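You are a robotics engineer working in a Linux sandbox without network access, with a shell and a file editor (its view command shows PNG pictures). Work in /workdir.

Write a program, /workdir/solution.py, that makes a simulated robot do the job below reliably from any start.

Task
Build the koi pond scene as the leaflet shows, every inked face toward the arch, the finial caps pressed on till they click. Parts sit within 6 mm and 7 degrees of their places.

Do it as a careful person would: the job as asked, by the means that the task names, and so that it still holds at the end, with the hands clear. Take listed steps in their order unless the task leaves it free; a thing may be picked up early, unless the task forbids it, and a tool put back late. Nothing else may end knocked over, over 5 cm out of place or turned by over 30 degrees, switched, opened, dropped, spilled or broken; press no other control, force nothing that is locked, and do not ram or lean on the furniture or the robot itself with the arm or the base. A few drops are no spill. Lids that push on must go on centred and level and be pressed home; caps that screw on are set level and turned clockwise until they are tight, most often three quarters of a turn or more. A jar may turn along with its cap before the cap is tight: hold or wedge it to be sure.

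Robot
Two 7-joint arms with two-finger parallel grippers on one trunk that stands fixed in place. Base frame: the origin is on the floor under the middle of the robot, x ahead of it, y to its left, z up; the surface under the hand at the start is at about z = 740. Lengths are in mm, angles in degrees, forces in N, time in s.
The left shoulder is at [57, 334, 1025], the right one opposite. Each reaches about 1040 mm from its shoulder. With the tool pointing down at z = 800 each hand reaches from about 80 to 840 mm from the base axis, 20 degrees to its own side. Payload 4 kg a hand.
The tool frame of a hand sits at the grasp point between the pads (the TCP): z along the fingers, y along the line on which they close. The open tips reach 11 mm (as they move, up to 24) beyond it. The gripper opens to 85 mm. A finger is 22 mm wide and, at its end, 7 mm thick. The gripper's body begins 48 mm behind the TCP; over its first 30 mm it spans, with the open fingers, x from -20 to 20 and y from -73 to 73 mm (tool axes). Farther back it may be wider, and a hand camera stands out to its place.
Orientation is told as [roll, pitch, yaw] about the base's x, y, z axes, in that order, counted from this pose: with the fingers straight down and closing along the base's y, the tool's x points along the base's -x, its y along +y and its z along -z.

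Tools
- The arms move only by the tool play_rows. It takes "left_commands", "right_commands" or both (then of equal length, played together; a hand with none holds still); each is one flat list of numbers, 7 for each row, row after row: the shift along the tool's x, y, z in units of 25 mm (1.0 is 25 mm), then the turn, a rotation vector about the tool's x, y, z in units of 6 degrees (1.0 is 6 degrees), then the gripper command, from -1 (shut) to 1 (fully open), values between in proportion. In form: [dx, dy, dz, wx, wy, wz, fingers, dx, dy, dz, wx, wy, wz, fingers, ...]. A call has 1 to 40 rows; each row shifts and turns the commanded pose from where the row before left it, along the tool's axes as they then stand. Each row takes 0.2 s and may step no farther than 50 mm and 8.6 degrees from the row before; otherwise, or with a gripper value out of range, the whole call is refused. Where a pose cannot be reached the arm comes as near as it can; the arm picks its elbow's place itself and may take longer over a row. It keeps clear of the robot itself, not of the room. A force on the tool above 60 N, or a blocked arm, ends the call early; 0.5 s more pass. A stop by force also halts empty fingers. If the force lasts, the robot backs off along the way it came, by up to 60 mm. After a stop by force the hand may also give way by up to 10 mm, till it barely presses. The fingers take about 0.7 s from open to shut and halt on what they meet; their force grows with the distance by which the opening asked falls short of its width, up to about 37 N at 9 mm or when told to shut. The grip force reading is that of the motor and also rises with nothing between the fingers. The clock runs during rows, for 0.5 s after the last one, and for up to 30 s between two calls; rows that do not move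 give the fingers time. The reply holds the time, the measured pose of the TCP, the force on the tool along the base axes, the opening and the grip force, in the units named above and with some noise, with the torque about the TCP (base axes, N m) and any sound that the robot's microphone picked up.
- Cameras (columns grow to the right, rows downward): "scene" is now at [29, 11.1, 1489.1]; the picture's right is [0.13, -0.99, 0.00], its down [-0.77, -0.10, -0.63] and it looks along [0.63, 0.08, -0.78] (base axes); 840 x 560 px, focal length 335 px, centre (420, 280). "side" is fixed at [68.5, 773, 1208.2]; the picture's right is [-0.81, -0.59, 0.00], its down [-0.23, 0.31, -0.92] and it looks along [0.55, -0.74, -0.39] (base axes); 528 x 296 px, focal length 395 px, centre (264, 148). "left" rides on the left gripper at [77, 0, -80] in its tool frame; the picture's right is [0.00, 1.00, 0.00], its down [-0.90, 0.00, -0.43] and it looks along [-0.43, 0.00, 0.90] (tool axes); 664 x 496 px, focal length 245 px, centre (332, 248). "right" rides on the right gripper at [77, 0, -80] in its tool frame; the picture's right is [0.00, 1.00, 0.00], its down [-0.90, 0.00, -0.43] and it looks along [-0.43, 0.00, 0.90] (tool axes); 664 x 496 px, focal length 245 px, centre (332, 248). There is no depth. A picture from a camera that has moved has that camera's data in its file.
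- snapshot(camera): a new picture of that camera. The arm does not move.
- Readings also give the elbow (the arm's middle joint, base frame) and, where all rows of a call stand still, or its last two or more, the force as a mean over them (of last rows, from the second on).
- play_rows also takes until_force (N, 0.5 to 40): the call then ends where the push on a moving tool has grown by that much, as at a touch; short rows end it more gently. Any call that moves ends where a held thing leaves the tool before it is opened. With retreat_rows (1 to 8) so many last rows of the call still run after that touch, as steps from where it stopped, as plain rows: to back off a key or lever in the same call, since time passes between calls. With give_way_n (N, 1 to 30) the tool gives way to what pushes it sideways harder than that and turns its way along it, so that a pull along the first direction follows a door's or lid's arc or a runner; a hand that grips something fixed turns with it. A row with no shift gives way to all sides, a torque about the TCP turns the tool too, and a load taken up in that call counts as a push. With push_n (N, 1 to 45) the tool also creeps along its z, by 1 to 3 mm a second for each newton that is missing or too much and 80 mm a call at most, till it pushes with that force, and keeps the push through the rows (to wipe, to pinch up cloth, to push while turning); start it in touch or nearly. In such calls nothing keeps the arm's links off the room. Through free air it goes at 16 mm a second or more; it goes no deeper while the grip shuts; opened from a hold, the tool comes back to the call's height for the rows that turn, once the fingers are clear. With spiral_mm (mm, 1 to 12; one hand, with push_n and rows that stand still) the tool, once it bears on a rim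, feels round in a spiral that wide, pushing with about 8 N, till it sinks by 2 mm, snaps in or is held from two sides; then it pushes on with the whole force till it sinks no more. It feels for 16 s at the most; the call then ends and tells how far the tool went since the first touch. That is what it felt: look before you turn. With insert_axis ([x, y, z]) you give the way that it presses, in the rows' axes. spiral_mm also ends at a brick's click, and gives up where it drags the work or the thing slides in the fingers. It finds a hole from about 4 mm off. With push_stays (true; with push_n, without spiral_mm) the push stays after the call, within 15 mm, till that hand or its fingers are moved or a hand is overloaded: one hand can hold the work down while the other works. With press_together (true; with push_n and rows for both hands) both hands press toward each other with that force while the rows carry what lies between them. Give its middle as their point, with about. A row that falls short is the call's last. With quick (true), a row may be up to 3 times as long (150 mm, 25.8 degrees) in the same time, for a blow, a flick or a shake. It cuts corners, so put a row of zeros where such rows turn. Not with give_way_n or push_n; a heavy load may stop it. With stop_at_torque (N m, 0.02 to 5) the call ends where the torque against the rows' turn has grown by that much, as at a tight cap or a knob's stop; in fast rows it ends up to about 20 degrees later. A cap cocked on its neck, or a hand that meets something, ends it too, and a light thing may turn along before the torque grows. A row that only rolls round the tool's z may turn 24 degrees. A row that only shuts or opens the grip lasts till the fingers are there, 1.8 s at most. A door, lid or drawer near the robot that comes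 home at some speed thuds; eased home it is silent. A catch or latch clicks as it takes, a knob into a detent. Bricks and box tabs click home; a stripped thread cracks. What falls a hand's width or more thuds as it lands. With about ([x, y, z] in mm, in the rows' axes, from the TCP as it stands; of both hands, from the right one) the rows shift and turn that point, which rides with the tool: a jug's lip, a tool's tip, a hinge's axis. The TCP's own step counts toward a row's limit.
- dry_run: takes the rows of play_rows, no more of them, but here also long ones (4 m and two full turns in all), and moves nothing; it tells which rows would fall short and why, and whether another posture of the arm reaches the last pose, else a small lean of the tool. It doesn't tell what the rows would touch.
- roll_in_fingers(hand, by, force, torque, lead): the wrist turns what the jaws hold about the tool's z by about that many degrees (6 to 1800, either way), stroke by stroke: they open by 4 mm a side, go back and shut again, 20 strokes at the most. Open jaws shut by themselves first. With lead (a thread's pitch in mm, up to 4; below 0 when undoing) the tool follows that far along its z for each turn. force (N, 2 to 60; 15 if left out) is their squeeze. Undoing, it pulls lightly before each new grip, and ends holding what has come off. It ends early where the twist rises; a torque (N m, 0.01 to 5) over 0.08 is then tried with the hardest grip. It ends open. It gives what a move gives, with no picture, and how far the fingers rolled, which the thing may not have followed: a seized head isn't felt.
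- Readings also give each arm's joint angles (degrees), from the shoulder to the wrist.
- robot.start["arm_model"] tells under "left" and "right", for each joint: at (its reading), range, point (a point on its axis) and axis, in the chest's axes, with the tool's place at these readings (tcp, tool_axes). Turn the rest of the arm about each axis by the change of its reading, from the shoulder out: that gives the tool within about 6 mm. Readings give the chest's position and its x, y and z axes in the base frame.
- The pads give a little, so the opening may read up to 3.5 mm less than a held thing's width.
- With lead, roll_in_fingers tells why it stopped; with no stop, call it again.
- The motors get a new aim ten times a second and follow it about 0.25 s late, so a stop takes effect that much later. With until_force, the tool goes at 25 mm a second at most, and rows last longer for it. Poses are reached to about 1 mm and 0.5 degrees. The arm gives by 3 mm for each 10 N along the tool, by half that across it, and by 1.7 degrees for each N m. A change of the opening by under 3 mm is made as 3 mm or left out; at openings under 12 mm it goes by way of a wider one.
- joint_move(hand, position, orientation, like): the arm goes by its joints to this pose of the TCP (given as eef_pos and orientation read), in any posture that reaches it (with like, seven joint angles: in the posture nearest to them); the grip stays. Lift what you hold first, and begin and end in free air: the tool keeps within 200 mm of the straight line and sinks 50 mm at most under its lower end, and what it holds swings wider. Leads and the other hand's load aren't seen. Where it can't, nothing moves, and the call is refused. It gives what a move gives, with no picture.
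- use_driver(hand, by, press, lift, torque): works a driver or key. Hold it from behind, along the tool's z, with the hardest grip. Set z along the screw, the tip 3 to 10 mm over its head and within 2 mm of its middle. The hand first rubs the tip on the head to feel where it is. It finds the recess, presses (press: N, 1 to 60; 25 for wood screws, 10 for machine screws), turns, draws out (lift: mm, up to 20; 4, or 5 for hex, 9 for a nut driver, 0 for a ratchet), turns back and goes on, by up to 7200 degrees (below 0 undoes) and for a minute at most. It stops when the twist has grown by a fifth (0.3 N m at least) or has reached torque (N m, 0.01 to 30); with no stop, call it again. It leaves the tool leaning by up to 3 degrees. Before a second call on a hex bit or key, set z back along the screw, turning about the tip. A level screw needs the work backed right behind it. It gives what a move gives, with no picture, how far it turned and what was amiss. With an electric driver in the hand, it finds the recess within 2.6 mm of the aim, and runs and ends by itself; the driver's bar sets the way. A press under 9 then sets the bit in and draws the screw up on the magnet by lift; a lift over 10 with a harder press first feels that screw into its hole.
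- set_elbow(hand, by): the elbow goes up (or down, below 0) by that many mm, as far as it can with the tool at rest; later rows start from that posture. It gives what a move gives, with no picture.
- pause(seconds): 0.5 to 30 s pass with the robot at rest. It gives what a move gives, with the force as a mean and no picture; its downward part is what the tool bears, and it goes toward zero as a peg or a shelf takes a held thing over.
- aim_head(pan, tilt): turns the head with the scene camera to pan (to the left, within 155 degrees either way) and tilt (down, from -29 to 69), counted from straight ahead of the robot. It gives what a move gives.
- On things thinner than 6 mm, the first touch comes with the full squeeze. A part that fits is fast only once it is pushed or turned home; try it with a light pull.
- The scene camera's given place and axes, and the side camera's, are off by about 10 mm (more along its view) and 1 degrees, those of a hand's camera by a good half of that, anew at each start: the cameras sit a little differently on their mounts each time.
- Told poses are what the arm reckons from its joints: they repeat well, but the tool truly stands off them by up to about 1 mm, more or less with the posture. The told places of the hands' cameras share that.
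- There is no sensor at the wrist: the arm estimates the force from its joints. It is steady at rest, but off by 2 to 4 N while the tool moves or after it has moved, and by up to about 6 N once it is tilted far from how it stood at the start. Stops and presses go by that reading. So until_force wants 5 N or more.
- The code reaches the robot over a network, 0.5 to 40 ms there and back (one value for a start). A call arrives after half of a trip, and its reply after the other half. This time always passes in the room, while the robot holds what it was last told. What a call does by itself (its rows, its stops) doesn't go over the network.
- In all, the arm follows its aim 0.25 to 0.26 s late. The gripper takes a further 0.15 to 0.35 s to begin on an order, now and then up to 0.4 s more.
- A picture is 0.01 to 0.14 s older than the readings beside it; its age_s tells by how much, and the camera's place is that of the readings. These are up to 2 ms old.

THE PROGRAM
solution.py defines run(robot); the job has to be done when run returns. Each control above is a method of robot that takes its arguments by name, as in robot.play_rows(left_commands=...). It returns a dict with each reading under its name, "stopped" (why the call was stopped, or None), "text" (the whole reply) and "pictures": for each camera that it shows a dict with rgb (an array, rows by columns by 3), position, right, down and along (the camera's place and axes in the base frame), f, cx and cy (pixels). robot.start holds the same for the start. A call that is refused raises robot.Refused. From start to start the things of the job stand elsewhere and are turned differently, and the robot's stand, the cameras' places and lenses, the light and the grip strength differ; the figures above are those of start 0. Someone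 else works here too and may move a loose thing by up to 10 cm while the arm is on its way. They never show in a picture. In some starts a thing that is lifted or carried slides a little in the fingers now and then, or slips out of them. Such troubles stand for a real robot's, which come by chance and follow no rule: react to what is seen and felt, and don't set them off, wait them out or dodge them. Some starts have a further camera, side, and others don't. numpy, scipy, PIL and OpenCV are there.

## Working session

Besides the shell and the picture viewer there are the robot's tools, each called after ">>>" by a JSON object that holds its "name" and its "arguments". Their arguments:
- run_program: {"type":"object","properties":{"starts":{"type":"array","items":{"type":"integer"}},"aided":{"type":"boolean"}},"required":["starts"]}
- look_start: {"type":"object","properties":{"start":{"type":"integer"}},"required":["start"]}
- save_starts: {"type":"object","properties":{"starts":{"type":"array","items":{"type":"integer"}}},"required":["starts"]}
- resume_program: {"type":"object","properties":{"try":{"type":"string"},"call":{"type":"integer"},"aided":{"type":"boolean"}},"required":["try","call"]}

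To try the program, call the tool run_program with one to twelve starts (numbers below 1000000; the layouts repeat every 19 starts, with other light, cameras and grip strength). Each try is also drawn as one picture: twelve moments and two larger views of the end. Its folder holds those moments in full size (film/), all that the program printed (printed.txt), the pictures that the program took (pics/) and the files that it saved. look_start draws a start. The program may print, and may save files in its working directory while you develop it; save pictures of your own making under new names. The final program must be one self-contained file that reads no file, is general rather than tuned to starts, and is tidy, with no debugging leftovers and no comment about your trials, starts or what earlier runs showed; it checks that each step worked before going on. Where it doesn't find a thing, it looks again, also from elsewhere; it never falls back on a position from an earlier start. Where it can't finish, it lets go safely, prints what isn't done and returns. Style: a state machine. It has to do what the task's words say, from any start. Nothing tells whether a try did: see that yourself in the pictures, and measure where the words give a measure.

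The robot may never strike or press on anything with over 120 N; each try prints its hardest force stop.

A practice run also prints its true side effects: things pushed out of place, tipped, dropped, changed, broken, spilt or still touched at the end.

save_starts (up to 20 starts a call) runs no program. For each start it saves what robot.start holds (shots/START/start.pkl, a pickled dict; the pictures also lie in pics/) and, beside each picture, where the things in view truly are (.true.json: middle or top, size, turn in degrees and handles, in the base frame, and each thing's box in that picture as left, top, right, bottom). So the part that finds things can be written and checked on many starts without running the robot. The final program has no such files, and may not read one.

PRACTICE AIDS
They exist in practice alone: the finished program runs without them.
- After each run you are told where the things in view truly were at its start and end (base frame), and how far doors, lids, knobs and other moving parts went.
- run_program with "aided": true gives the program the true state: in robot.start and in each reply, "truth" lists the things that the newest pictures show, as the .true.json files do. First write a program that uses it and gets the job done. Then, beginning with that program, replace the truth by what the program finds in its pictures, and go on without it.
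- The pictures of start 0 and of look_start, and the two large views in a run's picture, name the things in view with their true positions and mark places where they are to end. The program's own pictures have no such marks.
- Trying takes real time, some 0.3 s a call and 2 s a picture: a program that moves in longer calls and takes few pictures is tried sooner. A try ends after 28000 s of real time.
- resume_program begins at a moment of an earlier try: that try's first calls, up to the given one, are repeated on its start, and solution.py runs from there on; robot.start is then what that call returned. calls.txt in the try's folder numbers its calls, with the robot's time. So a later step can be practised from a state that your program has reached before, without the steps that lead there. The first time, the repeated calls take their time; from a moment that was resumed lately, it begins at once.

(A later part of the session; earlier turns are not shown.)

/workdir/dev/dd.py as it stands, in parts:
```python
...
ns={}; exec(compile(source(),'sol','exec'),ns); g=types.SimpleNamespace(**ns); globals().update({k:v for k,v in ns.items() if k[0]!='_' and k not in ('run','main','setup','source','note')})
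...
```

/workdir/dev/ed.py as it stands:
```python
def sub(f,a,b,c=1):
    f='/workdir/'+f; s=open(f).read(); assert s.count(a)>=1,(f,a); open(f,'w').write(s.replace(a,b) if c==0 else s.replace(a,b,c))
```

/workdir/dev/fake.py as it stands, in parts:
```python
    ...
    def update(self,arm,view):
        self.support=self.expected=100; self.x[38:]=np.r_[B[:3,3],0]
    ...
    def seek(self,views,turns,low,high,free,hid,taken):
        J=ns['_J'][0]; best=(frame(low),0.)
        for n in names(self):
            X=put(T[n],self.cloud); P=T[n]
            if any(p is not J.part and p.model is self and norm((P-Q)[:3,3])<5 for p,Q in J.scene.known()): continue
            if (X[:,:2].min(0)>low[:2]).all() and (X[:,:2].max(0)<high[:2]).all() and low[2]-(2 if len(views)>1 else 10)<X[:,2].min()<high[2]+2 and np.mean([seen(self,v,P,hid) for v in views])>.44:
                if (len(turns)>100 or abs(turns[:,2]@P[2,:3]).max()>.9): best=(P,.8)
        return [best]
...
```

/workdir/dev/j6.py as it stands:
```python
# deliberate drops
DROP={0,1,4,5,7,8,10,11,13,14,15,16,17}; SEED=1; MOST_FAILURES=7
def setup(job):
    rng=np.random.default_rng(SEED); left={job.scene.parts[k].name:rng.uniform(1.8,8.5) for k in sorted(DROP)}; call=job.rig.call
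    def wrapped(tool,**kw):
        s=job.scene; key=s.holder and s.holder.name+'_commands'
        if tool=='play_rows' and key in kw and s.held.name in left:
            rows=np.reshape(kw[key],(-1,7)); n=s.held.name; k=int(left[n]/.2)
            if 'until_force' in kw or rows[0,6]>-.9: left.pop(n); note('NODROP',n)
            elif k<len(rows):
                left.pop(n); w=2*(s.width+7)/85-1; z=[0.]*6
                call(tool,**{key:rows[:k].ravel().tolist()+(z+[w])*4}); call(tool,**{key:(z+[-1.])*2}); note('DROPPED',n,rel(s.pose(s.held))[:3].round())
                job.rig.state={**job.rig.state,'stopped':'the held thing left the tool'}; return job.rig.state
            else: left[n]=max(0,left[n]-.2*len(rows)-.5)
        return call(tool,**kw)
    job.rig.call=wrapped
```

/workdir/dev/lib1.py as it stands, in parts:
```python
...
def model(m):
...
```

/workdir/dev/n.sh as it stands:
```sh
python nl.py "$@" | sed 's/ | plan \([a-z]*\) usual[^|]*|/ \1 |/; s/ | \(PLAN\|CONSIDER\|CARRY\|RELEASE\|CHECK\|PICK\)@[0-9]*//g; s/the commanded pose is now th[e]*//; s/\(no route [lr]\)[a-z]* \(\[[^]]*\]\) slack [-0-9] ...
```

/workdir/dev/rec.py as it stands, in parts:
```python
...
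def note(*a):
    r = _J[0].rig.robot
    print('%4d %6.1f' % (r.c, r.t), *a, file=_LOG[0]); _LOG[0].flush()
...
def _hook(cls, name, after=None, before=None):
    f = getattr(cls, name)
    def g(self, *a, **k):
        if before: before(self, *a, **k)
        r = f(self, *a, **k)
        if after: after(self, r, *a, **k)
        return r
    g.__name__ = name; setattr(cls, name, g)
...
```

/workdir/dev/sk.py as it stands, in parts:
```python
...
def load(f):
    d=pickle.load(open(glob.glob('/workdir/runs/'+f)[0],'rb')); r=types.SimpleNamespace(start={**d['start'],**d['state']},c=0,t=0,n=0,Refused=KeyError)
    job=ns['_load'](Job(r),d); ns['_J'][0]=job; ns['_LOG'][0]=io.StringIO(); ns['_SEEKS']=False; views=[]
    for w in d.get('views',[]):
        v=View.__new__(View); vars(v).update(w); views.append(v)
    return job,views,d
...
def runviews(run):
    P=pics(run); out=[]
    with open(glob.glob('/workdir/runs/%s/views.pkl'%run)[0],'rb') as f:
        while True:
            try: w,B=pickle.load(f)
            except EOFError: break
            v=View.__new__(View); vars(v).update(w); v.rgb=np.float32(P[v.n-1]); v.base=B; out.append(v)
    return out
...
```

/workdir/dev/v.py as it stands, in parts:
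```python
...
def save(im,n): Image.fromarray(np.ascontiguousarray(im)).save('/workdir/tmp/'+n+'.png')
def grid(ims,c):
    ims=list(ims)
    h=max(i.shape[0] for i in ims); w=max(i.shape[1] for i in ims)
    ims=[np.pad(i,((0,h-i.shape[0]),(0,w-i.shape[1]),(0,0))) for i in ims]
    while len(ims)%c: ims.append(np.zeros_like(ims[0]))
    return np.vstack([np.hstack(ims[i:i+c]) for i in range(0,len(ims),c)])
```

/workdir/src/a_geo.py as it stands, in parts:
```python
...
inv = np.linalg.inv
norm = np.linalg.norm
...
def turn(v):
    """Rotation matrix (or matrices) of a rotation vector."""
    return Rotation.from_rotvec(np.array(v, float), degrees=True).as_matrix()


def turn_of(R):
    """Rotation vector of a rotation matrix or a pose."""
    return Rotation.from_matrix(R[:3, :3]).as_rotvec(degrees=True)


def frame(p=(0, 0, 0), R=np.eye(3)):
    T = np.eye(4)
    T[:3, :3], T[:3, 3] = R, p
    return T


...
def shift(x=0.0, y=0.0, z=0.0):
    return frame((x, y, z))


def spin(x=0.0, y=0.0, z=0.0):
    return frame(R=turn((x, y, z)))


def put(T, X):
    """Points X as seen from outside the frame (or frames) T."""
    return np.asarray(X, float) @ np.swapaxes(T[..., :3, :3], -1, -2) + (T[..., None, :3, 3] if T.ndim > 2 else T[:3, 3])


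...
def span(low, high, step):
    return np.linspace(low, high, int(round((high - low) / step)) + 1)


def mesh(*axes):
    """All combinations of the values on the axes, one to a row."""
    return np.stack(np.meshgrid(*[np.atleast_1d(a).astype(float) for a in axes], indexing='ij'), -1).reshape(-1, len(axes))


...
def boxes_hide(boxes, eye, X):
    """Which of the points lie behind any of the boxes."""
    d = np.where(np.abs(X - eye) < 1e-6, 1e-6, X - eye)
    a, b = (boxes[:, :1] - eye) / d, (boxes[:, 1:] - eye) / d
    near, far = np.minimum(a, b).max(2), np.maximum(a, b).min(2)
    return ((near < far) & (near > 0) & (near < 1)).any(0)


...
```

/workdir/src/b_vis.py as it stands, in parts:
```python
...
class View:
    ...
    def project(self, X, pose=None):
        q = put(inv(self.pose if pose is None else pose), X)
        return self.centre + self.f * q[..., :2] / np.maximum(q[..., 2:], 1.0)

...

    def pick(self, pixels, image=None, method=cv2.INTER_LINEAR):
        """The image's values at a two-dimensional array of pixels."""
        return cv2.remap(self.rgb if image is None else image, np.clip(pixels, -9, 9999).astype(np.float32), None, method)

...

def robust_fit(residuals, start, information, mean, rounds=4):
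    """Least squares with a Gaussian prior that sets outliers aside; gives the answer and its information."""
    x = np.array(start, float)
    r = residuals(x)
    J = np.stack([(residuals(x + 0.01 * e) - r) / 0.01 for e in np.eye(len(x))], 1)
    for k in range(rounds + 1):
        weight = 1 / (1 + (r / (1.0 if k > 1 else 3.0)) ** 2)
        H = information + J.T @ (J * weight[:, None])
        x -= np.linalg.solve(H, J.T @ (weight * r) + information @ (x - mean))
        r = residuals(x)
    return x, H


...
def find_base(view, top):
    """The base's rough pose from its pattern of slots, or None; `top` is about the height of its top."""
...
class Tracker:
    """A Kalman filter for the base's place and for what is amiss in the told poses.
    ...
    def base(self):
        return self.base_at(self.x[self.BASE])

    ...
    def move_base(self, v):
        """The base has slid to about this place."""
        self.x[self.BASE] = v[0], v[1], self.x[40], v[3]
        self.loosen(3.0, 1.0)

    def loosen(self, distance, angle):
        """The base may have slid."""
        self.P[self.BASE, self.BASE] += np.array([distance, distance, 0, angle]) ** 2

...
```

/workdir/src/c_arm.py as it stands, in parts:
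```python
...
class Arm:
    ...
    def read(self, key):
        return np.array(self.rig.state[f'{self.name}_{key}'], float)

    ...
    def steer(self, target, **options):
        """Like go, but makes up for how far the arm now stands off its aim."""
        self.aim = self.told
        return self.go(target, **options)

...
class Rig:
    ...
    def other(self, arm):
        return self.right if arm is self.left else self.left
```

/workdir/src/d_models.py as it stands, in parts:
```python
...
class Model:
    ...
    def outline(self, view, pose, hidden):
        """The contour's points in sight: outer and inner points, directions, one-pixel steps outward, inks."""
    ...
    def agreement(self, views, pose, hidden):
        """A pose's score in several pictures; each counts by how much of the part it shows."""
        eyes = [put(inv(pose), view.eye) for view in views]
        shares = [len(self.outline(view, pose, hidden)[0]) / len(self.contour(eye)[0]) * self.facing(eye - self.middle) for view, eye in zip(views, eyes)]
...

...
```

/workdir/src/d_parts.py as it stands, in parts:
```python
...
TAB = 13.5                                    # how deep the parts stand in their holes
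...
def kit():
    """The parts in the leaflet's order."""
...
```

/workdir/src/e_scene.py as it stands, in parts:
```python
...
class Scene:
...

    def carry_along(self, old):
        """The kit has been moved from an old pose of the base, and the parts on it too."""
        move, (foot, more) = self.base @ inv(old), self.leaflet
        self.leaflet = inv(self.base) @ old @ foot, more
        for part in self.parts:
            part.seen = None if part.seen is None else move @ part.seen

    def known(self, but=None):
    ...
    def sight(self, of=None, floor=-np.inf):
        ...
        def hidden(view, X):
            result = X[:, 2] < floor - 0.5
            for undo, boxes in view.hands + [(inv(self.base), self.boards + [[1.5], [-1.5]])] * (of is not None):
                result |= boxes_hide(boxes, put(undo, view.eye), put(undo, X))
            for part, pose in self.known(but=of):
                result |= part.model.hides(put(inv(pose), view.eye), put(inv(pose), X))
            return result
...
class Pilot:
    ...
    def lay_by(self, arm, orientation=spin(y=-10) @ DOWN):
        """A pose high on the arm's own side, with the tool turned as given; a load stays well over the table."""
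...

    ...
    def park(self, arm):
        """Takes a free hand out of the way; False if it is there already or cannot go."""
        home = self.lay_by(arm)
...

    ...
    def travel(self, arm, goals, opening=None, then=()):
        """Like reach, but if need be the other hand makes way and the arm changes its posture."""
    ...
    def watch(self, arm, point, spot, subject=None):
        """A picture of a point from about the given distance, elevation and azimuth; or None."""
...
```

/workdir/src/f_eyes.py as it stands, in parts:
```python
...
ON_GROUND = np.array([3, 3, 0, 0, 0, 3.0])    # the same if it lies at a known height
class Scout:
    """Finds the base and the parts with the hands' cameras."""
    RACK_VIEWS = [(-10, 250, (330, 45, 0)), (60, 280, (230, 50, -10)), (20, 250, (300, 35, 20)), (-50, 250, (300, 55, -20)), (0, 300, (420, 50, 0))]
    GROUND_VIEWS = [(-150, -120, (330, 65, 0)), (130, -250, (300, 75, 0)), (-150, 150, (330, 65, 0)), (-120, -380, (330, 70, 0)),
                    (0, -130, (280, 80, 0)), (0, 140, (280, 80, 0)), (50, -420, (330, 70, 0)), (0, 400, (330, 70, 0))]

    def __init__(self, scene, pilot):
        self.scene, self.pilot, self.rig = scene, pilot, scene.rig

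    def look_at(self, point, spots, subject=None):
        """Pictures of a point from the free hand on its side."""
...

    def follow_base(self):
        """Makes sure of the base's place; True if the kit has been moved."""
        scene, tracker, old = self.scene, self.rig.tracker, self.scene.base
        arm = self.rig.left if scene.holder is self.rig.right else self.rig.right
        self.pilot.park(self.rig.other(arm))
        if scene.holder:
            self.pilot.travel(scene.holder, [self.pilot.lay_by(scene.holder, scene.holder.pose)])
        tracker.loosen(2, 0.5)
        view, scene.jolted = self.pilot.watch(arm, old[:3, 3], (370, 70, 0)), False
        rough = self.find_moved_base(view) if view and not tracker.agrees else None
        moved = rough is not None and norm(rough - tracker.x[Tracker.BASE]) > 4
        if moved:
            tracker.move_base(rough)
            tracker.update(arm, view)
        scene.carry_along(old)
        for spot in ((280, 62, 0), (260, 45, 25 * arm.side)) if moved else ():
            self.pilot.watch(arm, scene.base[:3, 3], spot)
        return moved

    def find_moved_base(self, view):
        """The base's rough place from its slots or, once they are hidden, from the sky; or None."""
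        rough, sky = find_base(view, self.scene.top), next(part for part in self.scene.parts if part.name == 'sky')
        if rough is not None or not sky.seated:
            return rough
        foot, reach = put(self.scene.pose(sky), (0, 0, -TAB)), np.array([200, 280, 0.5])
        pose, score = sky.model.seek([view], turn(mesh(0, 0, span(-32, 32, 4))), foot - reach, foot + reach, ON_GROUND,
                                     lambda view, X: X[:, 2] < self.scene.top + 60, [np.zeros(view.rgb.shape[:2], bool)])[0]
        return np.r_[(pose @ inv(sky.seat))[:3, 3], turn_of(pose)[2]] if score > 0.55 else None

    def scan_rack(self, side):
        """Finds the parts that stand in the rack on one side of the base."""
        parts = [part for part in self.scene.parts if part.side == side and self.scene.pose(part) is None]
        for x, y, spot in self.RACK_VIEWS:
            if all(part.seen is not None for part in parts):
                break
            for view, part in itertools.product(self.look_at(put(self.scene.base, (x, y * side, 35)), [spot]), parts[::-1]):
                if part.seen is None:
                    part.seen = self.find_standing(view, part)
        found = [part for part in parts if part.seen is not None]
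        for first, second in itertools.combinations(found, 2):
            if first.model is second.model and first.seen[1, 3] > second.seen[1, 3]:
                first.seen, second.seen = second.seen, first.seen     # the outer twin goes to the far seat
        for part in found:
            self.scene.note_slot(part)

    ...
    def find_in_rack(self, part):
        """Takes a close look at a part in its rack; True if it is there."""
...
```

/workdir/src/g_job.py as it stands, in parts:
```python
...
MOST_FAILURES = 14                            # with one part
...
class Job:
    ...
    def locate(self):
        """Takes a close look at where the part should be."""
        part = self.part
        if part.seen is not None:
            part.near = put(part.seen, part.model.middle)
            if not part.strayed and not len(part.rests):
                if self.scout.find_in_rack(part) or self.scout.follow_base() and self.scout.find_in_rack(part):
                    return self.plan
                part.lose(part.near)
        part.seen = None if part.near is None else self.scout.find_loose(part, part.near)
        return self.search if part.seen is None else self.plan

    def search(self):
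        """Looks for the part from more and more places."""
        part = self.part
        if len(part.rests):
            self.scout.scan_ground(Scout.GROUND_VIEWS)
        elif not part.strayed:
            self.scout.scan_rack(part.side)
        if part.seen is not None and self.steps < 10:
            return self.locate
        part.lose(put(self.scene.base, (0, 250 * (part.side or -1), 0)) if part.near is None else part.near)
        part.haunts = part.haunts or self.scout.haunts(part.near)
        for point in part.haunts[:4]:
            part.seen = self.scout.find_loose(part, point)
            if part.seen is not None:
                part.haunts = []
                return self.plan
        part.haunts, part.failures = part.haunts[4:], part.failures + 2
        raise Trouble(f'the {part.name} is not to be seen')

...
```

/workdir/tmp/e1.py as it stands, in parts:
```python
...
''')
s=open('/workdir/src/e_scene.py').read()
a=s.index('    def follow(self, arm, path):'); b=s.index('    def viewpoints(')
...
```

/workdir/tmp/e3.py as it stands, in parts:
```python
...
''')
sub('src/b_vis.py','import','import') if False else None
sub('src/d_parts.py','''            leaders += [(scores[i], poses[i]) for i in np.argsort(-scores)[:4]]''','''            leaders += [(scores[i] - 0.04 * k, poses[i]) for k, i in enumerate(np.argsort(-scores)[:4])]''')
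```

View /workdir/runs/025_start1/film.png

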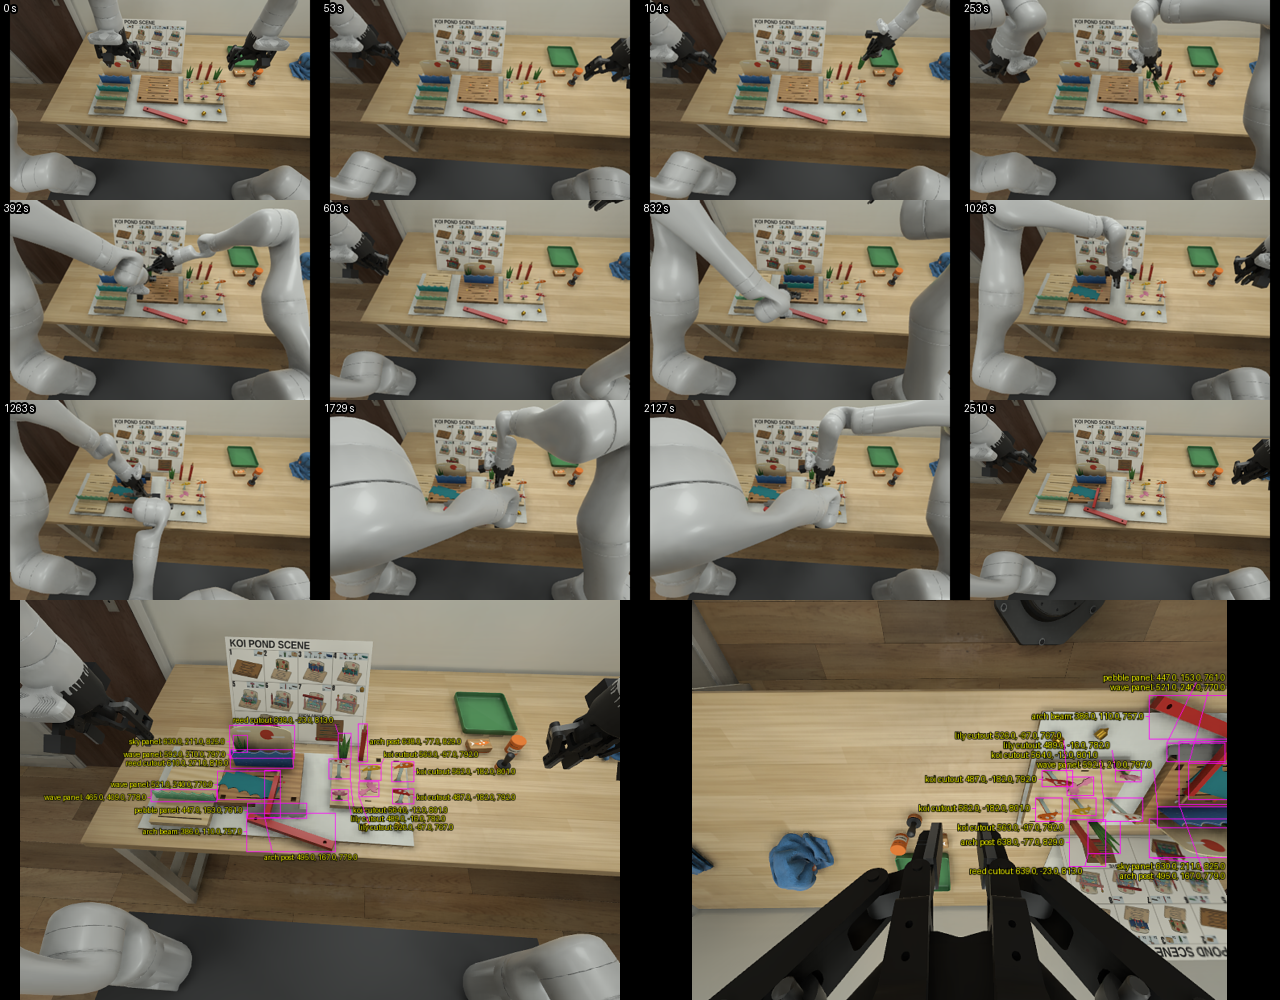

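```bash
cd /workdir/dev; cat > rb3.py <<'E'
from sk import *
ns['_SEEKS']=False
V=[v for v in runviews('025_start1') if v.n in (3,20,31)]
ims=[]
sky=kit()[2]
for v in V:
    P=shift(630,211,769)@spin(z=1)
    im=np.uint8(v.rgb.clip(0,255)).copy(); hid=lambda w,X:X[:,2]<769+60
    print(v.n,put(inv(v.base),v.eye),sky.model.agreement([v],P,hid),find_base(v,769))
    for q in v.project(put(P,sky.model.outline(v,P,hid)[0])): cv2.circle(im,tuple(np.int32(q)),1,(0,255,255),-1)
    ims.append(im[::-1,::-1])
save(grid(ims[:2],2),'a')
E
python rb3.py; grep -B3 FOLLOW ../runs/025_start1/notes.txt | grep look | cut -c1-60
```

```text
3 [-126.81   -2.06  358.59] 0.3116142153739929 None
20 [-75.15 -28.19 226.95] 0.0 None
31 [-271.82  -97.02  139.8 ] 0.497087687253952 None
1017 1502.2   look right #3 0 54 [560.39  54.03 768.73   0.8
1157 1708.9   look left #19 0 54 [560.39  54.03 768.73   0.8
1268 1830.4   look left #38 0 54 [560.39  54.03 768.73   0.8
1331 1902.7   look left #51 0 54 [560.39  54.03 768.73   0.8
1437 2064.2   look left #62 0 54 [560.39  54.03 768.73   0.8
1537 2178.8   look left #81 0 54 [560.39  54.03 768.73   0.8
1608 2256.9   look left #94 0 54 [560.39  54.03 768.73   0.8
1716 2416.7   look left #105 0 54 [560.39  54.03 768.73   0.
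```

View /workdir/tmp/a.png

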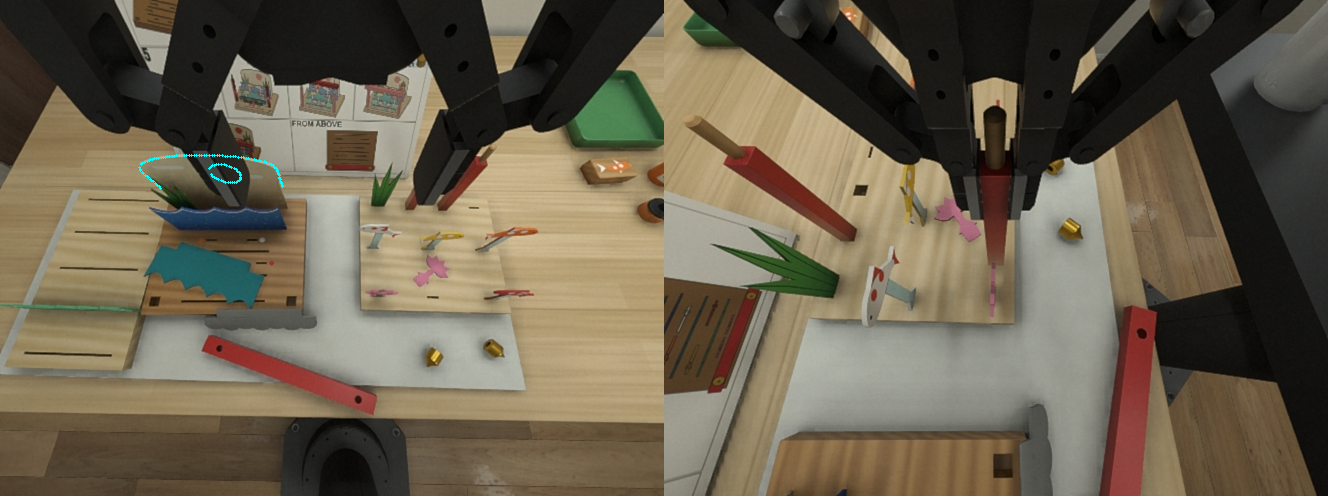

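```bash
cd /workdir/dev; PYTHONPATH=.:$PYTHONPATH python - <<'E'
from ed import sub
s=open('/workdir/src/f_eyes.py').read()
a=s.index('    def follow_base(self):'); b=s.index('    def scan_rack(self, side):')
s=s[:a]+'''    def follow_base(self):
        """Makes sure of the base's place; True if it has been moved, and then what waits about it is found anew."""
        scene, tracker, old, rough = self.scene, self.rig.tracker, self.scene.base, None
        arm = self.rig.left if scene.holder is self.rig.right else self.rig.right
        self.pilot.park(self.rig.other(arm))
        if scene.holder:
            self.pilot.travel(scene.holder, [self.pilot.lay_by(scene.holder, scene.holder.pose)])
        tracker.loosen(2, 0.5)
        for x, y, spot in self.BASE_VIEWS:
            view, scene.jolted = self.pilot.watch(arm, put(old, (x, y, 0)), spot), False
            rough = None if not view or tracker.agrees else self.find_moved_base(view)
            if view and tracker.agrees or rough is not None:
                break
        if rough is None or norm(rough - tracker.x[Tracker.BASE]) < 4:
            return False
        tracker.move_base(rough)
        tracker.update(arm, view)
        scene.forget(old)
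        for spot in (300, 62, 0), (280, 45, 15 * arm.side):
            self.pilot.watch(arm, scene.base[:3, 3], spot)
        for side in arm.side, -arm.side:
            self.scan_rack(side)
        return True

    def find_moved_base(self, view):
        """The base's rough place from its slots or, once they are hidden, from the sky; or None."""
        rough, sky = find_base(view, self.scene.top), next(part for part in self.scene.parts if part.name == 'sky')
        if rough is not None or not sky.seated:
            return rough

        def hidden(view, X):
            return (X[:, 2] < self.scene.top + 50) | view.behind_hands(X)
        foot, reach = put(self.scene.pose(sky), (0, 0, -TAB)), np.array([200, 280, 0.5])
        pose, score = sky.model.seek([view], turn(mesh(0, 0, span(-32, 32, 4))), foot - reach, foot + reach, ON_GROUND, hidden, [np.False_])[0]
        return np.r_[(pose @ inv(sky.seat))[:3, 3], turn_of(pose)[2]] if score > 0.6 else None

'''+s[b:]
open('/workdir/src/f_eyes.py','w').write(s)
sub('src/f_eyes.py','''    RACK_VIEWS =''','''    BASE_VIEWS = [(0, 0, (330, 62, 0)), (230, 0, (500, 38, 0)), (200, 110, (480, 42, 0)), (200, -110, (480, 42, 0))]
    RACK_VIEWS =''')
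sub('src/b_vis.py','''    def pick(self, pixels''','''    def behind_hands(self, X):
        return np.any([boxes_hide(boxes, put(undo, self.eye), put(undo, X)) for undo, boxes in self.hands], 0)

    def pick(self, pixels''')
sub('src/e_scene.py','''    def carry_along(self, old):
        """The kit has been moved from an old pose of the base, and the parts on it too."""
        move, (foot, more) = self.base @ inv(old), self.leaflet
        self.leaflet = inv(self.base) @ old @ foot, more
        for part in self.parts:
            part.seen = None if part.seen is None else move @ part.seen
''','''    def forget(self, old):
        """The base has been moved from an old pose, and the waiting parts may have been too."""
        foot, more = self.leaflet
        self.leaflet = inv(self.base) @ old @ foot, more
        for part in self.parts:
            part.seen = part.seen if part.strayed else None
''')
sub('src/e_scene.py','''            result = X[:, 2] < floor - 0.5
            for undo, boxes in view.hands + [(inv(self.base), self.boards + [[1.5], [-1.5]])] * (of is not None):
                result |= boxes_hide(boxes, put(undo, view.eye), put(undo, X))
''','''            result = (X[:, 2] < floor - 0.5) | view.behind_hands(X)
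            if of:
                result |= boxes_hide(self.boards + [[1.5], [-1.5]], put(inv(self.base), view.eye), put(inv(self.base), X))
''')
sub('src/g_job.py','''                if self.scout.find_in_rack(part) or self.scout.follow_base() and self.scout.find_in_rack(part):
                    return self.plan
''','''                if self.scout.find_in_rack(part):
                    return self.plan
                if self.scout.follow_base():
                    return self.locate
''')
s=open('j6.py').read()
s=s.replace("DROP={0,1,4,5,7,8,10,11,13,14,15,16,17}; SEED=1; MOST_FAILURES=7","DROP={1,3,5,6,9,10,12,14,15,16,17}; SEED=2; MOST_FAILURES=6; DRAG={'yellow koi':(-15,30,5)}")
s=s.replace("rng.uniform(1.8,8.5)","rng.uniform(2.5,6.5)")
s+='''    def drag(self):
        d=DRAG.pop(self.part.name,None)
        if d: self.arm.steer(shift(d[0],d[1])@frame(self.arm.pose[:3,3])@spin(z=d[2])@frame(R=self.arm.pose[:3,:3]),step=3,angle=1); note('DRAGGED')
    _hook(Job,'release',before=drag)
'''
open('j8.py','w').write(s)
E
grep -n "seen" ../src/g_job.py | head -20; export OMP_NUM_THREADS=1 OPENBLAS_NUM_THREADS=1; python fake.py 8 0 "[0,2,13]"; cat > rb3.py <<'E'
from sk import *
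job,_,d=load('024_start1/ck998.pkl')
for v in runviews('025_start1'):
    if v.n in (3,14,19,31): print(v.n,job.scout.find_moved_base(v))
print(ns['_LOG'][0].getvalue())
E
python rb3.py
```

```text
72:        raise Trouble('the base is not to be seen')
107:        if part.seen is not None:
108:            part.near = put(part.seen, part.model.middle)
115:        part.seen = None if part.near is None else self.scout.find_loose(part, part.near)
116:        return self.search if part.seen is None else self.plan
125:        if part.seen is not None and self.steps < 10:
130:            part.seen = self.scout.find_loose(part, point)
131:            if part.seen is not None:
135:        raise Trouble(f'the {part.name} is not to be seen')
140:        if not isinstance(part, Cap) and any(max(apart(twin, self.scene.base @ part.seat)) < 3 for twin in part.twins(part.seen)):
142:        choice = self.planner.taking(part.seen)
146:        self.arm, self.hold, part.seen, self.offset = choice
155:            return backed(part.seen @ hold.pose @ shift(y=self.offset), hold, distance)
257:        part.seen, part.strayed = pose, not len(part.rests)
380:            print(f'The {part.name} went in by the feel of it, but is not to be seen.')
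419:        self.part.seen = self.scene.pose(self.part)
8 0 t 2 real 0 swings 0 noroute 0 | CRASH | 'types.SimpleNamespace' object has no attribute 'behind_hands'. | The scene is not built. |  ['left reed', 'sky', 'left post']
3 None
14 None
19 None
31 None
   0    0.0     seek sky 1 0.28 [  31.69 -134.63   -0.5     0.      0.     24.3 ] low 6.0 real 2
   0    0.0     seek sky 1 0.25 [129.41  13.42  -0.5    0.     0.     9.48] low 6.0 real 3
   0    0.0     seek sky 1 0.27 [133.64  14.4   -0.5    0.     0.   -29.57] low 6.0 real 4
   0    0.0     seek sky 1 0.26 [132.77  13.73  -0.5    0.     0.     8.3 ] low 6.0 real 5
```

```bash
cd /workdir/dev; PYTHONPATH=.:$PYTHONPATH python - <<'E'
from ed import sub
sub('src/b_vis.py','''    def behind_hands(self, X):
        return np.any([boxes_hide(boxes, put(undo, self.eye), put(undo, X)) for undo, boxes in self.hands], 0)

''','')
sub('src/b_vis.py','''def robust_fit(''','''def behind_hands(view, X):
    return np.any([boxes_hide(boxes, put(undo, view.eye), put(undo, X)) for undo, boxes in view.hands], 0)


def robust_fit(''')
sub('src/e_scene.py','view.behind_hands(X)','behind_hands(view, X)')
sub('src/f_eyes.py','view.behind_hands(X)','behind_hands(view, X)')
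sub('src/e_scene.py','''            part.seen = part.seen if part.strayed else None
''','''            if not part.strayed:
                part.seen = part.near = None
''')
E
export OMP_NUM_THREADS=1 OPENBLAS_NUM_THREADS=1; python fake.py 8 0 "[0,2,13]"; python mk.py j8.py
```

```text
8 0 t 203 real 22 swings 3 noroute 5 |  []
```

>>> {"name": "run_program", "arguments": {"starts": [8]}}

```text
start 8: the program ran to its end; ended at 4241 s after 2905 calls; force stops 0; side effects: none; picture: runs/026_start8/film.png
truly, at the start (base frame, mm): sky panel middle [650.0, 355.0, 822.0], turned -90.0 degrees; reed cutout middle [650.0, -75.0, 813.0], turned -90.0 degrees; reed cutout middle [650.0, -235.0, 813.0], turned -90.0 degrees; wave panel middle [590.0, 355.0, 794.0], turned -90.0 degrees; koi cutout middle [575.0, -235.0, 801.0], turned -90.0 degrees; koi cutout middle [575.0, -65.0, 801.0], turned -90.0 degrees; wave panel middle [530.0, 355.0, 786.0], turned -90.0 degrees; koi cutout middle [575.0, -150.0, 792.0], turned -90.0 degrees; koi cutout middle [500.0, -235.0, 792.0], turned -90.0 degrees; wave panel middle [470.0, 355.0, 778.0], turned -90.0 degrees; lily cutout middle [500.0, -70.0, 782.0], turned -90.0 degrees; lily cutout middle [500.0, -150.0, 782.0], turned -90.0 degrees; pebble panel middle [410.0, 355.0, 771.0], turned -90.0 degrees; arch post middle [650.0, -128.0, 829.0], turned -90.0 degrees; arch post middle [650.0, -182.0, 829.0], turned -90.0 degrees; arch beam middle [393.0, 126.0, 757.0], turned 71.0 degrees
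truly, at the end (base frame, mm): sky panel middle [632.0, 133.0, 825.0], turned -87.0 degrees; reed cutout middle [617.0, 73.0, 816.0], turned -87.0 degrees; reed cutout middle [610.0, 192.0, 816.0], turned -87.0 degrees; wave panel middle [594.0, 131.0, 797.0], turned -86.0 degrees; koi cutout middle [573.0, 162.0, 804.0], turned -87.0 degrees; koi cutout middle [577.0, 98.0, 804.0], turned -87.0 degrees; wave panel middle [556.0, 129.0, 789.0], turned -87.0 degrees; koi cutout middle [534.0, 178.0, 795.0], turned -87.0 degrees; koi cutout middle [540.0, 77.0, 795.0], turned -87.0 degrees; wave panel middle [511.0, 135.0, 770.0], turned -88.0 degrees; lily cutout middle [441.0, 88.0, 752.0], turned 22.0 degrees; lily cutout middle [435.0, 130.0, 750.0], turned 45.0 degrees; pebble panel middle [480.0, 124.0, 774.0], turned -86.0 degrees; arch post middle [486.0, 26.0, 832.0], turned -87.0 degrees; arch post middle [474.0, 223.0, 832.0], turned -86.0 degrees; arch beam middle [481.0, 124.0, 892.0], turned 93.0 degrees
Trouble: the right reed slipped out.
Trouble: the blue wave slipped out.
Trouble: the white koi slipped out.
Trouble: the fingers missed the white koi.
Trouble: there is no way to hold the white koi.
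Trouble: the teal wave slipped out.
Trouble: the yellow koi is not in its seat.
Trouble: the green wave slipped out.
Trouble: there is no way to hold the green wave.
Trouble: the left lily slipped out.
Trouble: the fingers met something at the left lily.
Trouble: the fingers met something at the left lily.
Trouble: the right lily does not go in.
Trouble: the right lily does not go in.
Trouble: the right lily is not seen in the fingers.
Trouble: the right lily does not go in.
Trouble: the right lily does not go in.
Trouble: the right lily does not go in.
Trouble: the pebbles slipped out.
Trouble: there is no way to hold the white koi.
Trouble: there is no way to hold the green wave.
Trouble: there is no way to hold the green wave.
Trouble: the fingers missed the left lily.
Trouble: the fingers missed the left lily.
Trouble: the left lily does not go in.
Trouble: there is no place for the left lily.
Trouble: the right post has slid in the fingers.
Trouble: the fingers met something at the beam.
Trouble: the fingers met something at the beam.
Trouble: the fingers met something at the beam.
Trouble: the beam slipped out.
Trouble: the left cap slipped out.
Trouble: the right cap slipped out.
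Trouble: the right cap is not to be seen.
Trouble: the right cap is not to be seen.
Not done: white koi, green wave, left lily, right lily, right cap
```

```bash
cd /workdir/dev; sh n.sh 026_start8 | sed 's/ | ELBOW [a-z]*//g; s/ | no route [lr] \[[^]]*\]/ nr/g' | cut -c1-420 | head -90
```

```text
 | FIND_BASE@0 | SWING left | SWING right | SURVEY@8 0.88 0.79 0.75 0.70 0.65 0.60 0.62 0.71 0.70 0.54 | seek beam 1 0.95 [-173 26 -20 0 0 -19] low -0.4 | seek cap 1 0.79 [-162 -332 -8.3 33 85 -33] low 2.0 | seek cap 1 0.74 [-105 -234 -11 80 62 -80] low -0.4 0.92 0.95 0.80 0.90 0.88 0.58
76 LOCATE left reed 0.70 right A 0.67 I 0.66 0.79 0.79
109 LOCATE right reed 0.75 right | DROPPED right reed [57 -60 48]
128 RECOVER right reed the right reed slipped out
128 LOCATE right reed | seek reed 4 0.68 [61 -60 -1.6 -0.4 -2.5 1.1] low 4.8 right A 0.72 I 0.64 0.69 0.69
172 LOCATE sky 0.66 left A 0.87 I 0.76 0.76 0.36
206 LOCATE blue wave 0.94 left | DROPPED blue wave [31 143 95]
226 RECOVER blue wave the blue wave slipped out
226 LOCATE blue wave | seek blue wave 4 0.92 [22 164 0.3 17 89 -19] low 16.7 | plan left edges w 77.2 off 0 tips [8.8 -23 25] z [0 0 -1] part [22 164 0.3 17 89 -19] nr | unrolled left 0.93
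260 PRESENT blue wave nr | unrolled right | seek blue wave 2 0.86 [-77 -44 122 -14 33 -86] low 100.2 | HAND_OVER@286 A nr 0.69 I 0.88 0.91 0.53
319 LOCATE orange koi 0.81 right nr | SWING right A 0.84 I 0.84 0.86 0.66
364 LOCATE white koi 0.82 right A 0.84 I | DROPPED white koi [19 -33 22]
396 RECOVER white koi the white koi slipped out
396 LOCATE white koi | seek white koi 4 0.40 [23 -153 -21 -97 -0.4 -108] low -7.1 | seek white koi 4 0.29 [123 -11 123 -64 -79 -114] low 135.9
415 SEARCH white koi | seek white koi 4 0.35 [22 -153 -17 -106 -7.3 -110] low -1.6 | seek white koi 4 0.33 [-180 -158 57 -18 -124 -120] low 46.4 nr | SWING left | seek white koi 4 0.29 [152 189 -2.4 27 104 -131] low 5.9 | seek white koi 4 0.33 [89 117 71 10 -4.4 145] low 77.3 nr | SWING right | seek white koi 4 0.39 [7.5 -113 -24 84 34 100] low -13.1 | seek white koi 4 0.27 [116 -50 149 68 -124 93] low 119.8 | seek w
526 RECOVER white koi the fingers missed the white koi
526 LOCATE white koi | seek white koi 4 0.46 [178 -33 63 40 -121 95] low 42.4
545 RECOVER white koi there is no way to hold the white koi
545 LOCATE teal wave 0.94 left | DROPPED teal wave [-30 228 49]
562 RECOVER teal wave the teal wave slipped out
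562 LOCATE teal wave | seek teal wave 4 0.93 [-14 231 -1.7 0.6 91 -0.8] low 15.5 | plan left edges w 66.0 off 0 tips [5.3 -7.5 20] z [0 0 -1] part [-14 231 -1.7 0.6 91 -0.8] 0.92
590 PRESENT teal wave nr | unrolled right | seek teal wave 2 0.93 [-71 -49 130 -15 32 -86] low 107.4 | HAND_OVER@617 A 0.81 I 0.92 0.91 0.42
645 LOCATE yellow koi 0.76 right nr | SWING right A 0.81 I 0.82 | DRAGGED@686 0.08 0.07 0.09 0.08 0.08 0.08 | seek yellow koi 4 0.76 [-35 79 0.1 0.1 0.3 3.3] low 6.6
719 RECOVER yellow koi the yellow koi is not in its seat
719 LOCATE yellow koi | seek yellow koi 4 0.70 [-34 79 -0.2 0.2 0.3 3.2] low 6.3 right | SWING right A | REORIENT@756 | seek sky 1 0.86 [64 32 -0.5 0 0 3.9] low 6.0 0.75 0.53 0.84 0.83 0.74 0.74 0.65 | FOLLOW@779 A 0.80 I 0.80 0.82 0.47
797 LOCATE red koi 0.71 right A 0.86 I 0.85 0.87 0.54
833 LOCATE green wave 0.56 left | DROPPED green wave [-50 1 35]
851 RECOVER green wave the green wave slipped out
851 LOCATE green wave | seek green wave 4 0.74 [-56 8.6 1.9 127 -2.1 126] low 19.6
870 RECOVER green wave there is no way to hold the green wave | REORIENT@870 | FOLLOW@874
874 LOCATE left lily 0.80 right | DROPPED left lily [-56 26 92]
889 RECOVER left lily the left lily slipped out
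889 LOCATE left lily | seek lily 4 0.68 [-89 30 6.1 7.8 -123 17] low 1.1 | plan right edges w 44.0 off 0 tips [-0.8 0 25] z [0.6 0 -0.8] part [-89 30 6.1 7.8 -123 17] 0.67
914 RECOVER left lily the fingers met something at the left lily
914 LOCATE left lily | seek lily 4 0.69 [-89 30 5.9 6.1 -123 18] low 0.9 | plan right edges w 44.0 off 0 tips [-0.8 0 25] z [0.6 0 -0.8] part [-89 30 5.9 6.1 -123 18] 0.79
939 RECOVER left lily the fingers met something at the left lily | REORIENT@939 | FOLLOW@944
944 LOCATE right lily 0.79 right A 0.72 I A 0.69 I A 0.72 I | REORIENT@983 | FOLLOW@990 nr | SWING left A 0.73 I A 0.72 I A 0.72 I A 0.71 I A 0.71 I A 0.74 I
1063 RECOVER right lily the right lily does not go in A 0.71 I A 0.74 I A 0.73 I | REORIENT@1088 | FOLLOW@1096 A 0.73 I A 0.71 I A 0.70 I A 0.72 I A 0.72 I A 0.75 I
1151 RECOVER right lily the right lily does not go in
1151 PRESENT right lily nr | SWING left | seek lily 2 0.57 [-12 -67 126 -26 -92 125] low 134.3
1179 PRESENT right lily | seek lily 2 0.18 [-58 -98 199 154 3.2 56] low 185.5
1193 RECOVER right lily the right lily is not seen in the fingers | REORIENT@1193 | FOLLOW@1200
1200 PRESENT right lily nr | SWING left nr | seek lily 2 0.50 [-20 -71 132 58 -23 -20] low 139.3 | HAND_OVER@1233
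1243 PRESENT right lily | seek lily 2 0.66 [-62 -65 128 4.1 0.6 26] low 134.2 | HAND_OVER@1256 nr | SWING left A 0.73 I A 0.70 I A 0.71 I | REORIENT@1298 | FOLLOW@1306 A 0.71 I A 0.69 I A 0.69 I A 0.70 I A 0.71 I A 0.73 I
1361 RECOVER right lily the right lily does not go in A 0.68 I A 0.71 I A 0.68 I | REORIENT@1387 | FOLLOW@1395 A 0.72 I A 0.69 I A 0.74 I A 0.73 I A 0.73 I A 0.70 I
1451 RECOVER right lily the right lily does not go in
1451 PRESENT right lily nr | SWING left | seek lily 2 0.76 [-63 -45 269 85 -3.5 -2.9] low 269.9 | HAND_OVER@1477 nr | unrolled left
1490 PRESENT right lily | seek lily 2 0.81 [-65 -59 251 5.9 -1.3 -2.9] low 257.2 | HAND_OVER@1503 A 0.75 I A 0.74 I A 0.76 I | REORIENT@1545 | FOLLOW@1554 A 0.78 I A 0.74 I A 0.73 I A 0.73 I A 0.76 I A 0.74 I
1611 RECOVER right lily the right lily does not go in | SET_DOWN@1611
1622 LOCATE pebbles 0.72 left | SWING left | DROPPED pebbles [-110 146 49]
1643 RECOVER pebbles the pebbles slipped out
1643 LOCATE pebbles | seek pebbles 4 0.65 [-95 150 -0.1 127 -0.5 125] low 16.7 | plan left edges w 38.5 off 0 tips [-0.1 3 5.8] z [0 0 -1] part [-95 150 -0.1 127 -0.5 125] 0.60
1669 PRESENT pebbles | seek pebbles 2 0.77 [-60 -60 146 -40 -52 73] low 98.3
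1682 PRESENT pebbles | seek pebbles 2 0.70 [-67 -53 201 -16 35 -84] low 177.7 | HAND_OVER@1694 A 0.65 I 0.82 0.80 0.29
1722 LOCATE white koi | seek white koi 3 0.54 [219 -62 42 -13 -89 -139] low 50.2
1743 RECOVER white koi there is no way to hold the white koi
1743 LOCATE green wave | seek green wave 4 0.69 [-53 9.6 1.9 0.6 88 -2.7] low 18.5
1764 RECOVER green wave there is no way to hold the green wave
1764 LOCATE green wave | seek green wave 4 0.69 [-55 8.7 1.9 125 -2.2 127] low 20.1
1782 RECOVER green wave there is no way to hold the green wave
1782 LOCATE left lily | seek lily 4 0.70 [-92 31 3.7 6.9 -119 19] low 1.0 | plan right edges w 8.1 off 0 tips [1.5 -28 27] z [0.5 0 -0.9] part [-92 31 3.7 6.9 -119 19] | SWING right 0.74
1817 RECOVER left lily the fingers missed the left lily
1817 LOCATE left lily | seek lily 4 0.66 [-98 46 0.5 19 -112 31] low 1.6 | plan right edges w 8.1 off 0 tips [1.5 -28 27] z [0.4 0 -0.9] part [-98 46 0.5 19 -112 31] nr | unrolled right 0.67
1851 RECOVER left lily the fingers missed the left lily
1851 LOCATE left lily nr | SWING right | seek lily 4 0.66 [-100 47 0 22 -111 33] low 1.1 | plan right edges w 20.0 off 0 tips [1.4 0 4.3] z [0.4 0 -0.9] part [-100 47 0 22 -111 33] 0.68
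1891 PRESENT left lily | seek lily 2 0.55 [-57 -57 254 8.1 -12 -97] low 260.0 | HAND_OVER@1902 | left {} row 2: the held thing left the tool;  [] F [-1.5, -0.9, 0.2] op 2.9 z 1075.9 A nr 0.73 I A 0.74 I A nr 0.69 I | REORIENT@1955 nr | SWING right | seek sky 1 0.88 [77 -0.4 -0.5 0 0 -0.8] low 6.0 | FOLLOW@1976 A 0.73 I A 0.70 I A 0.71 I A 0.69 I A 0.74 I A 0.72 I
2033 RECOVER left lily the left lily does not go in | SET_DOWN@2033 nr
2044 RECOVER left lily there is no place for the left lily | SET_DOWN@2044
2050 LOCATE left post 0.89 right A 0.88 I 0.92 0.92
2086 LOCATE right post 0.90 right | DROPPED right post [78 -261 47]
2105 RECOVER right post the right post has slid in the fingers
2105 PRESENT right post | seek post 2 0.94 [-59 -14 138 81 -1.4 -5.7] low 148.6 | HAND_OVER@2121
2130 PRESENT right post | seek post 2 0.91 [-61 -54 147 7 -1 -3.8] low 152.8 | HAND_OVER@2142 A 0.92 I 0.91 0.91
2172 LOCATE beam
2172 SEARCH beam | seek beam 1 0.92 [-164 7.5 -20 0 0 -21] low -0.0 | seek cap 1 0.80 [-174 -349 -8.2 36 85 -36] low 2.0 | seek cap 1 0.75 [-111 -257 -12 79 63 -79] low -1.6
2182 LOCATE beam | seek beam 2 0.89 [-164 7.9 -21 0 0 -21] low -1.2 right 0.95
2197 RECOVER beam the fingers met something at the beam
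2197 LOCATE beam | seek beam 4 0.85 [-167 8.3 -4.5 33 172 -1.2] low -1.9 left 0.85
2224 RECOVER beam the fingers met something at the beam
2224 LOCATE beam | seek beam 4 0.85 [-168 8.7 -4.7 34 174 -0.8] low -1.2 left nr | unrolled left 0.94
2256 RECOVER beam the fingers met something at the beam | REORIENT@2256 | seek sky 1 0.87 [77 -0.1 -0.5 0 0 -0.8] low 6.0 | FOLLOW@2263
2263 LOCATE beam | seek beam 4 0.84 [-168 8.6 -4.6 34 174 -0.7] low -1.2 | plan left faces w 22.0 off 0 tips [0 -73 5] z [0.1 0 -1] part [-168 8.4 -21 -0.5 -2.7 -22] nr | unrolled left 0.91 | left {} None ['heard: thud'] F [-0.1, -0.9, 0.1] op 29.3 z 978.5 | DROPPED beam [-165 9 180]
2299 RECOVER beam the beam slipped out
2299 LOCATE beam | seek beam 4 0.86 [-163 -2.1 -5 10 175 -0.5] low -1.9 | plan left faces w 22.0 off 0 tips [0 -108 5] z [0.1 0 -1] part [-162 -2.3 -21 -0.3 -5.2 -6.8] nr 0.93 A nr | SWING right nr I 0.93 A nr | SWING right nr I 0.92 0.95 0.94
2410 LOCATE left cap | seek cap 2 0.87 [-173 -351 -11 33 86 -33] low -0.4 right nr | unrolled right 0.94 | right {} None ['heard: thud'] F [0.8, -0.8, 0.5] op 27.1 z 977.9 | DROPPED left cap [-127 -151 187]
2444 RECOVER left cap the left cap slipped out
2444 LOCATE left cap nr | SWING right | seek cap 4 0.84 [-154 -104 -10 -25 87 17] low 0.2 | plan left aside w 19.4 off 0 tips [3.6 0 9.5] z [0.4 0.2 -0.9] part [-154 -104 -10 -21 88 21] 0.95 | SET_DOWN@2497
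2502 LOCATE left cap nr | SWING left | seek cap 2 0.85 [-150 -193 -11 25 87 -25] low -0.4 right | SWING right 0.92 | FEEL@2539 | PRESS@2543 0.58 0.61
2549 LOCATE right cap | seek cap 2 0.88 [-113 -255 -11 74 66 -74] low -0.3 | plan left aside w 27.8 off 0 tips [8.2 -5.2 13] z [0 0 -1] part [-113 -255 -11 74 66 -74] | SWING left 0.84 | SET_DOWN@2572 nr | left {} None ['heard: thud'] F [-1.2, -1.5, 0.0] op 33.1 z 967.8 | DROPPED right cap [-100 19 183]
2578 RECOVER right cap the right cap slipped out
```

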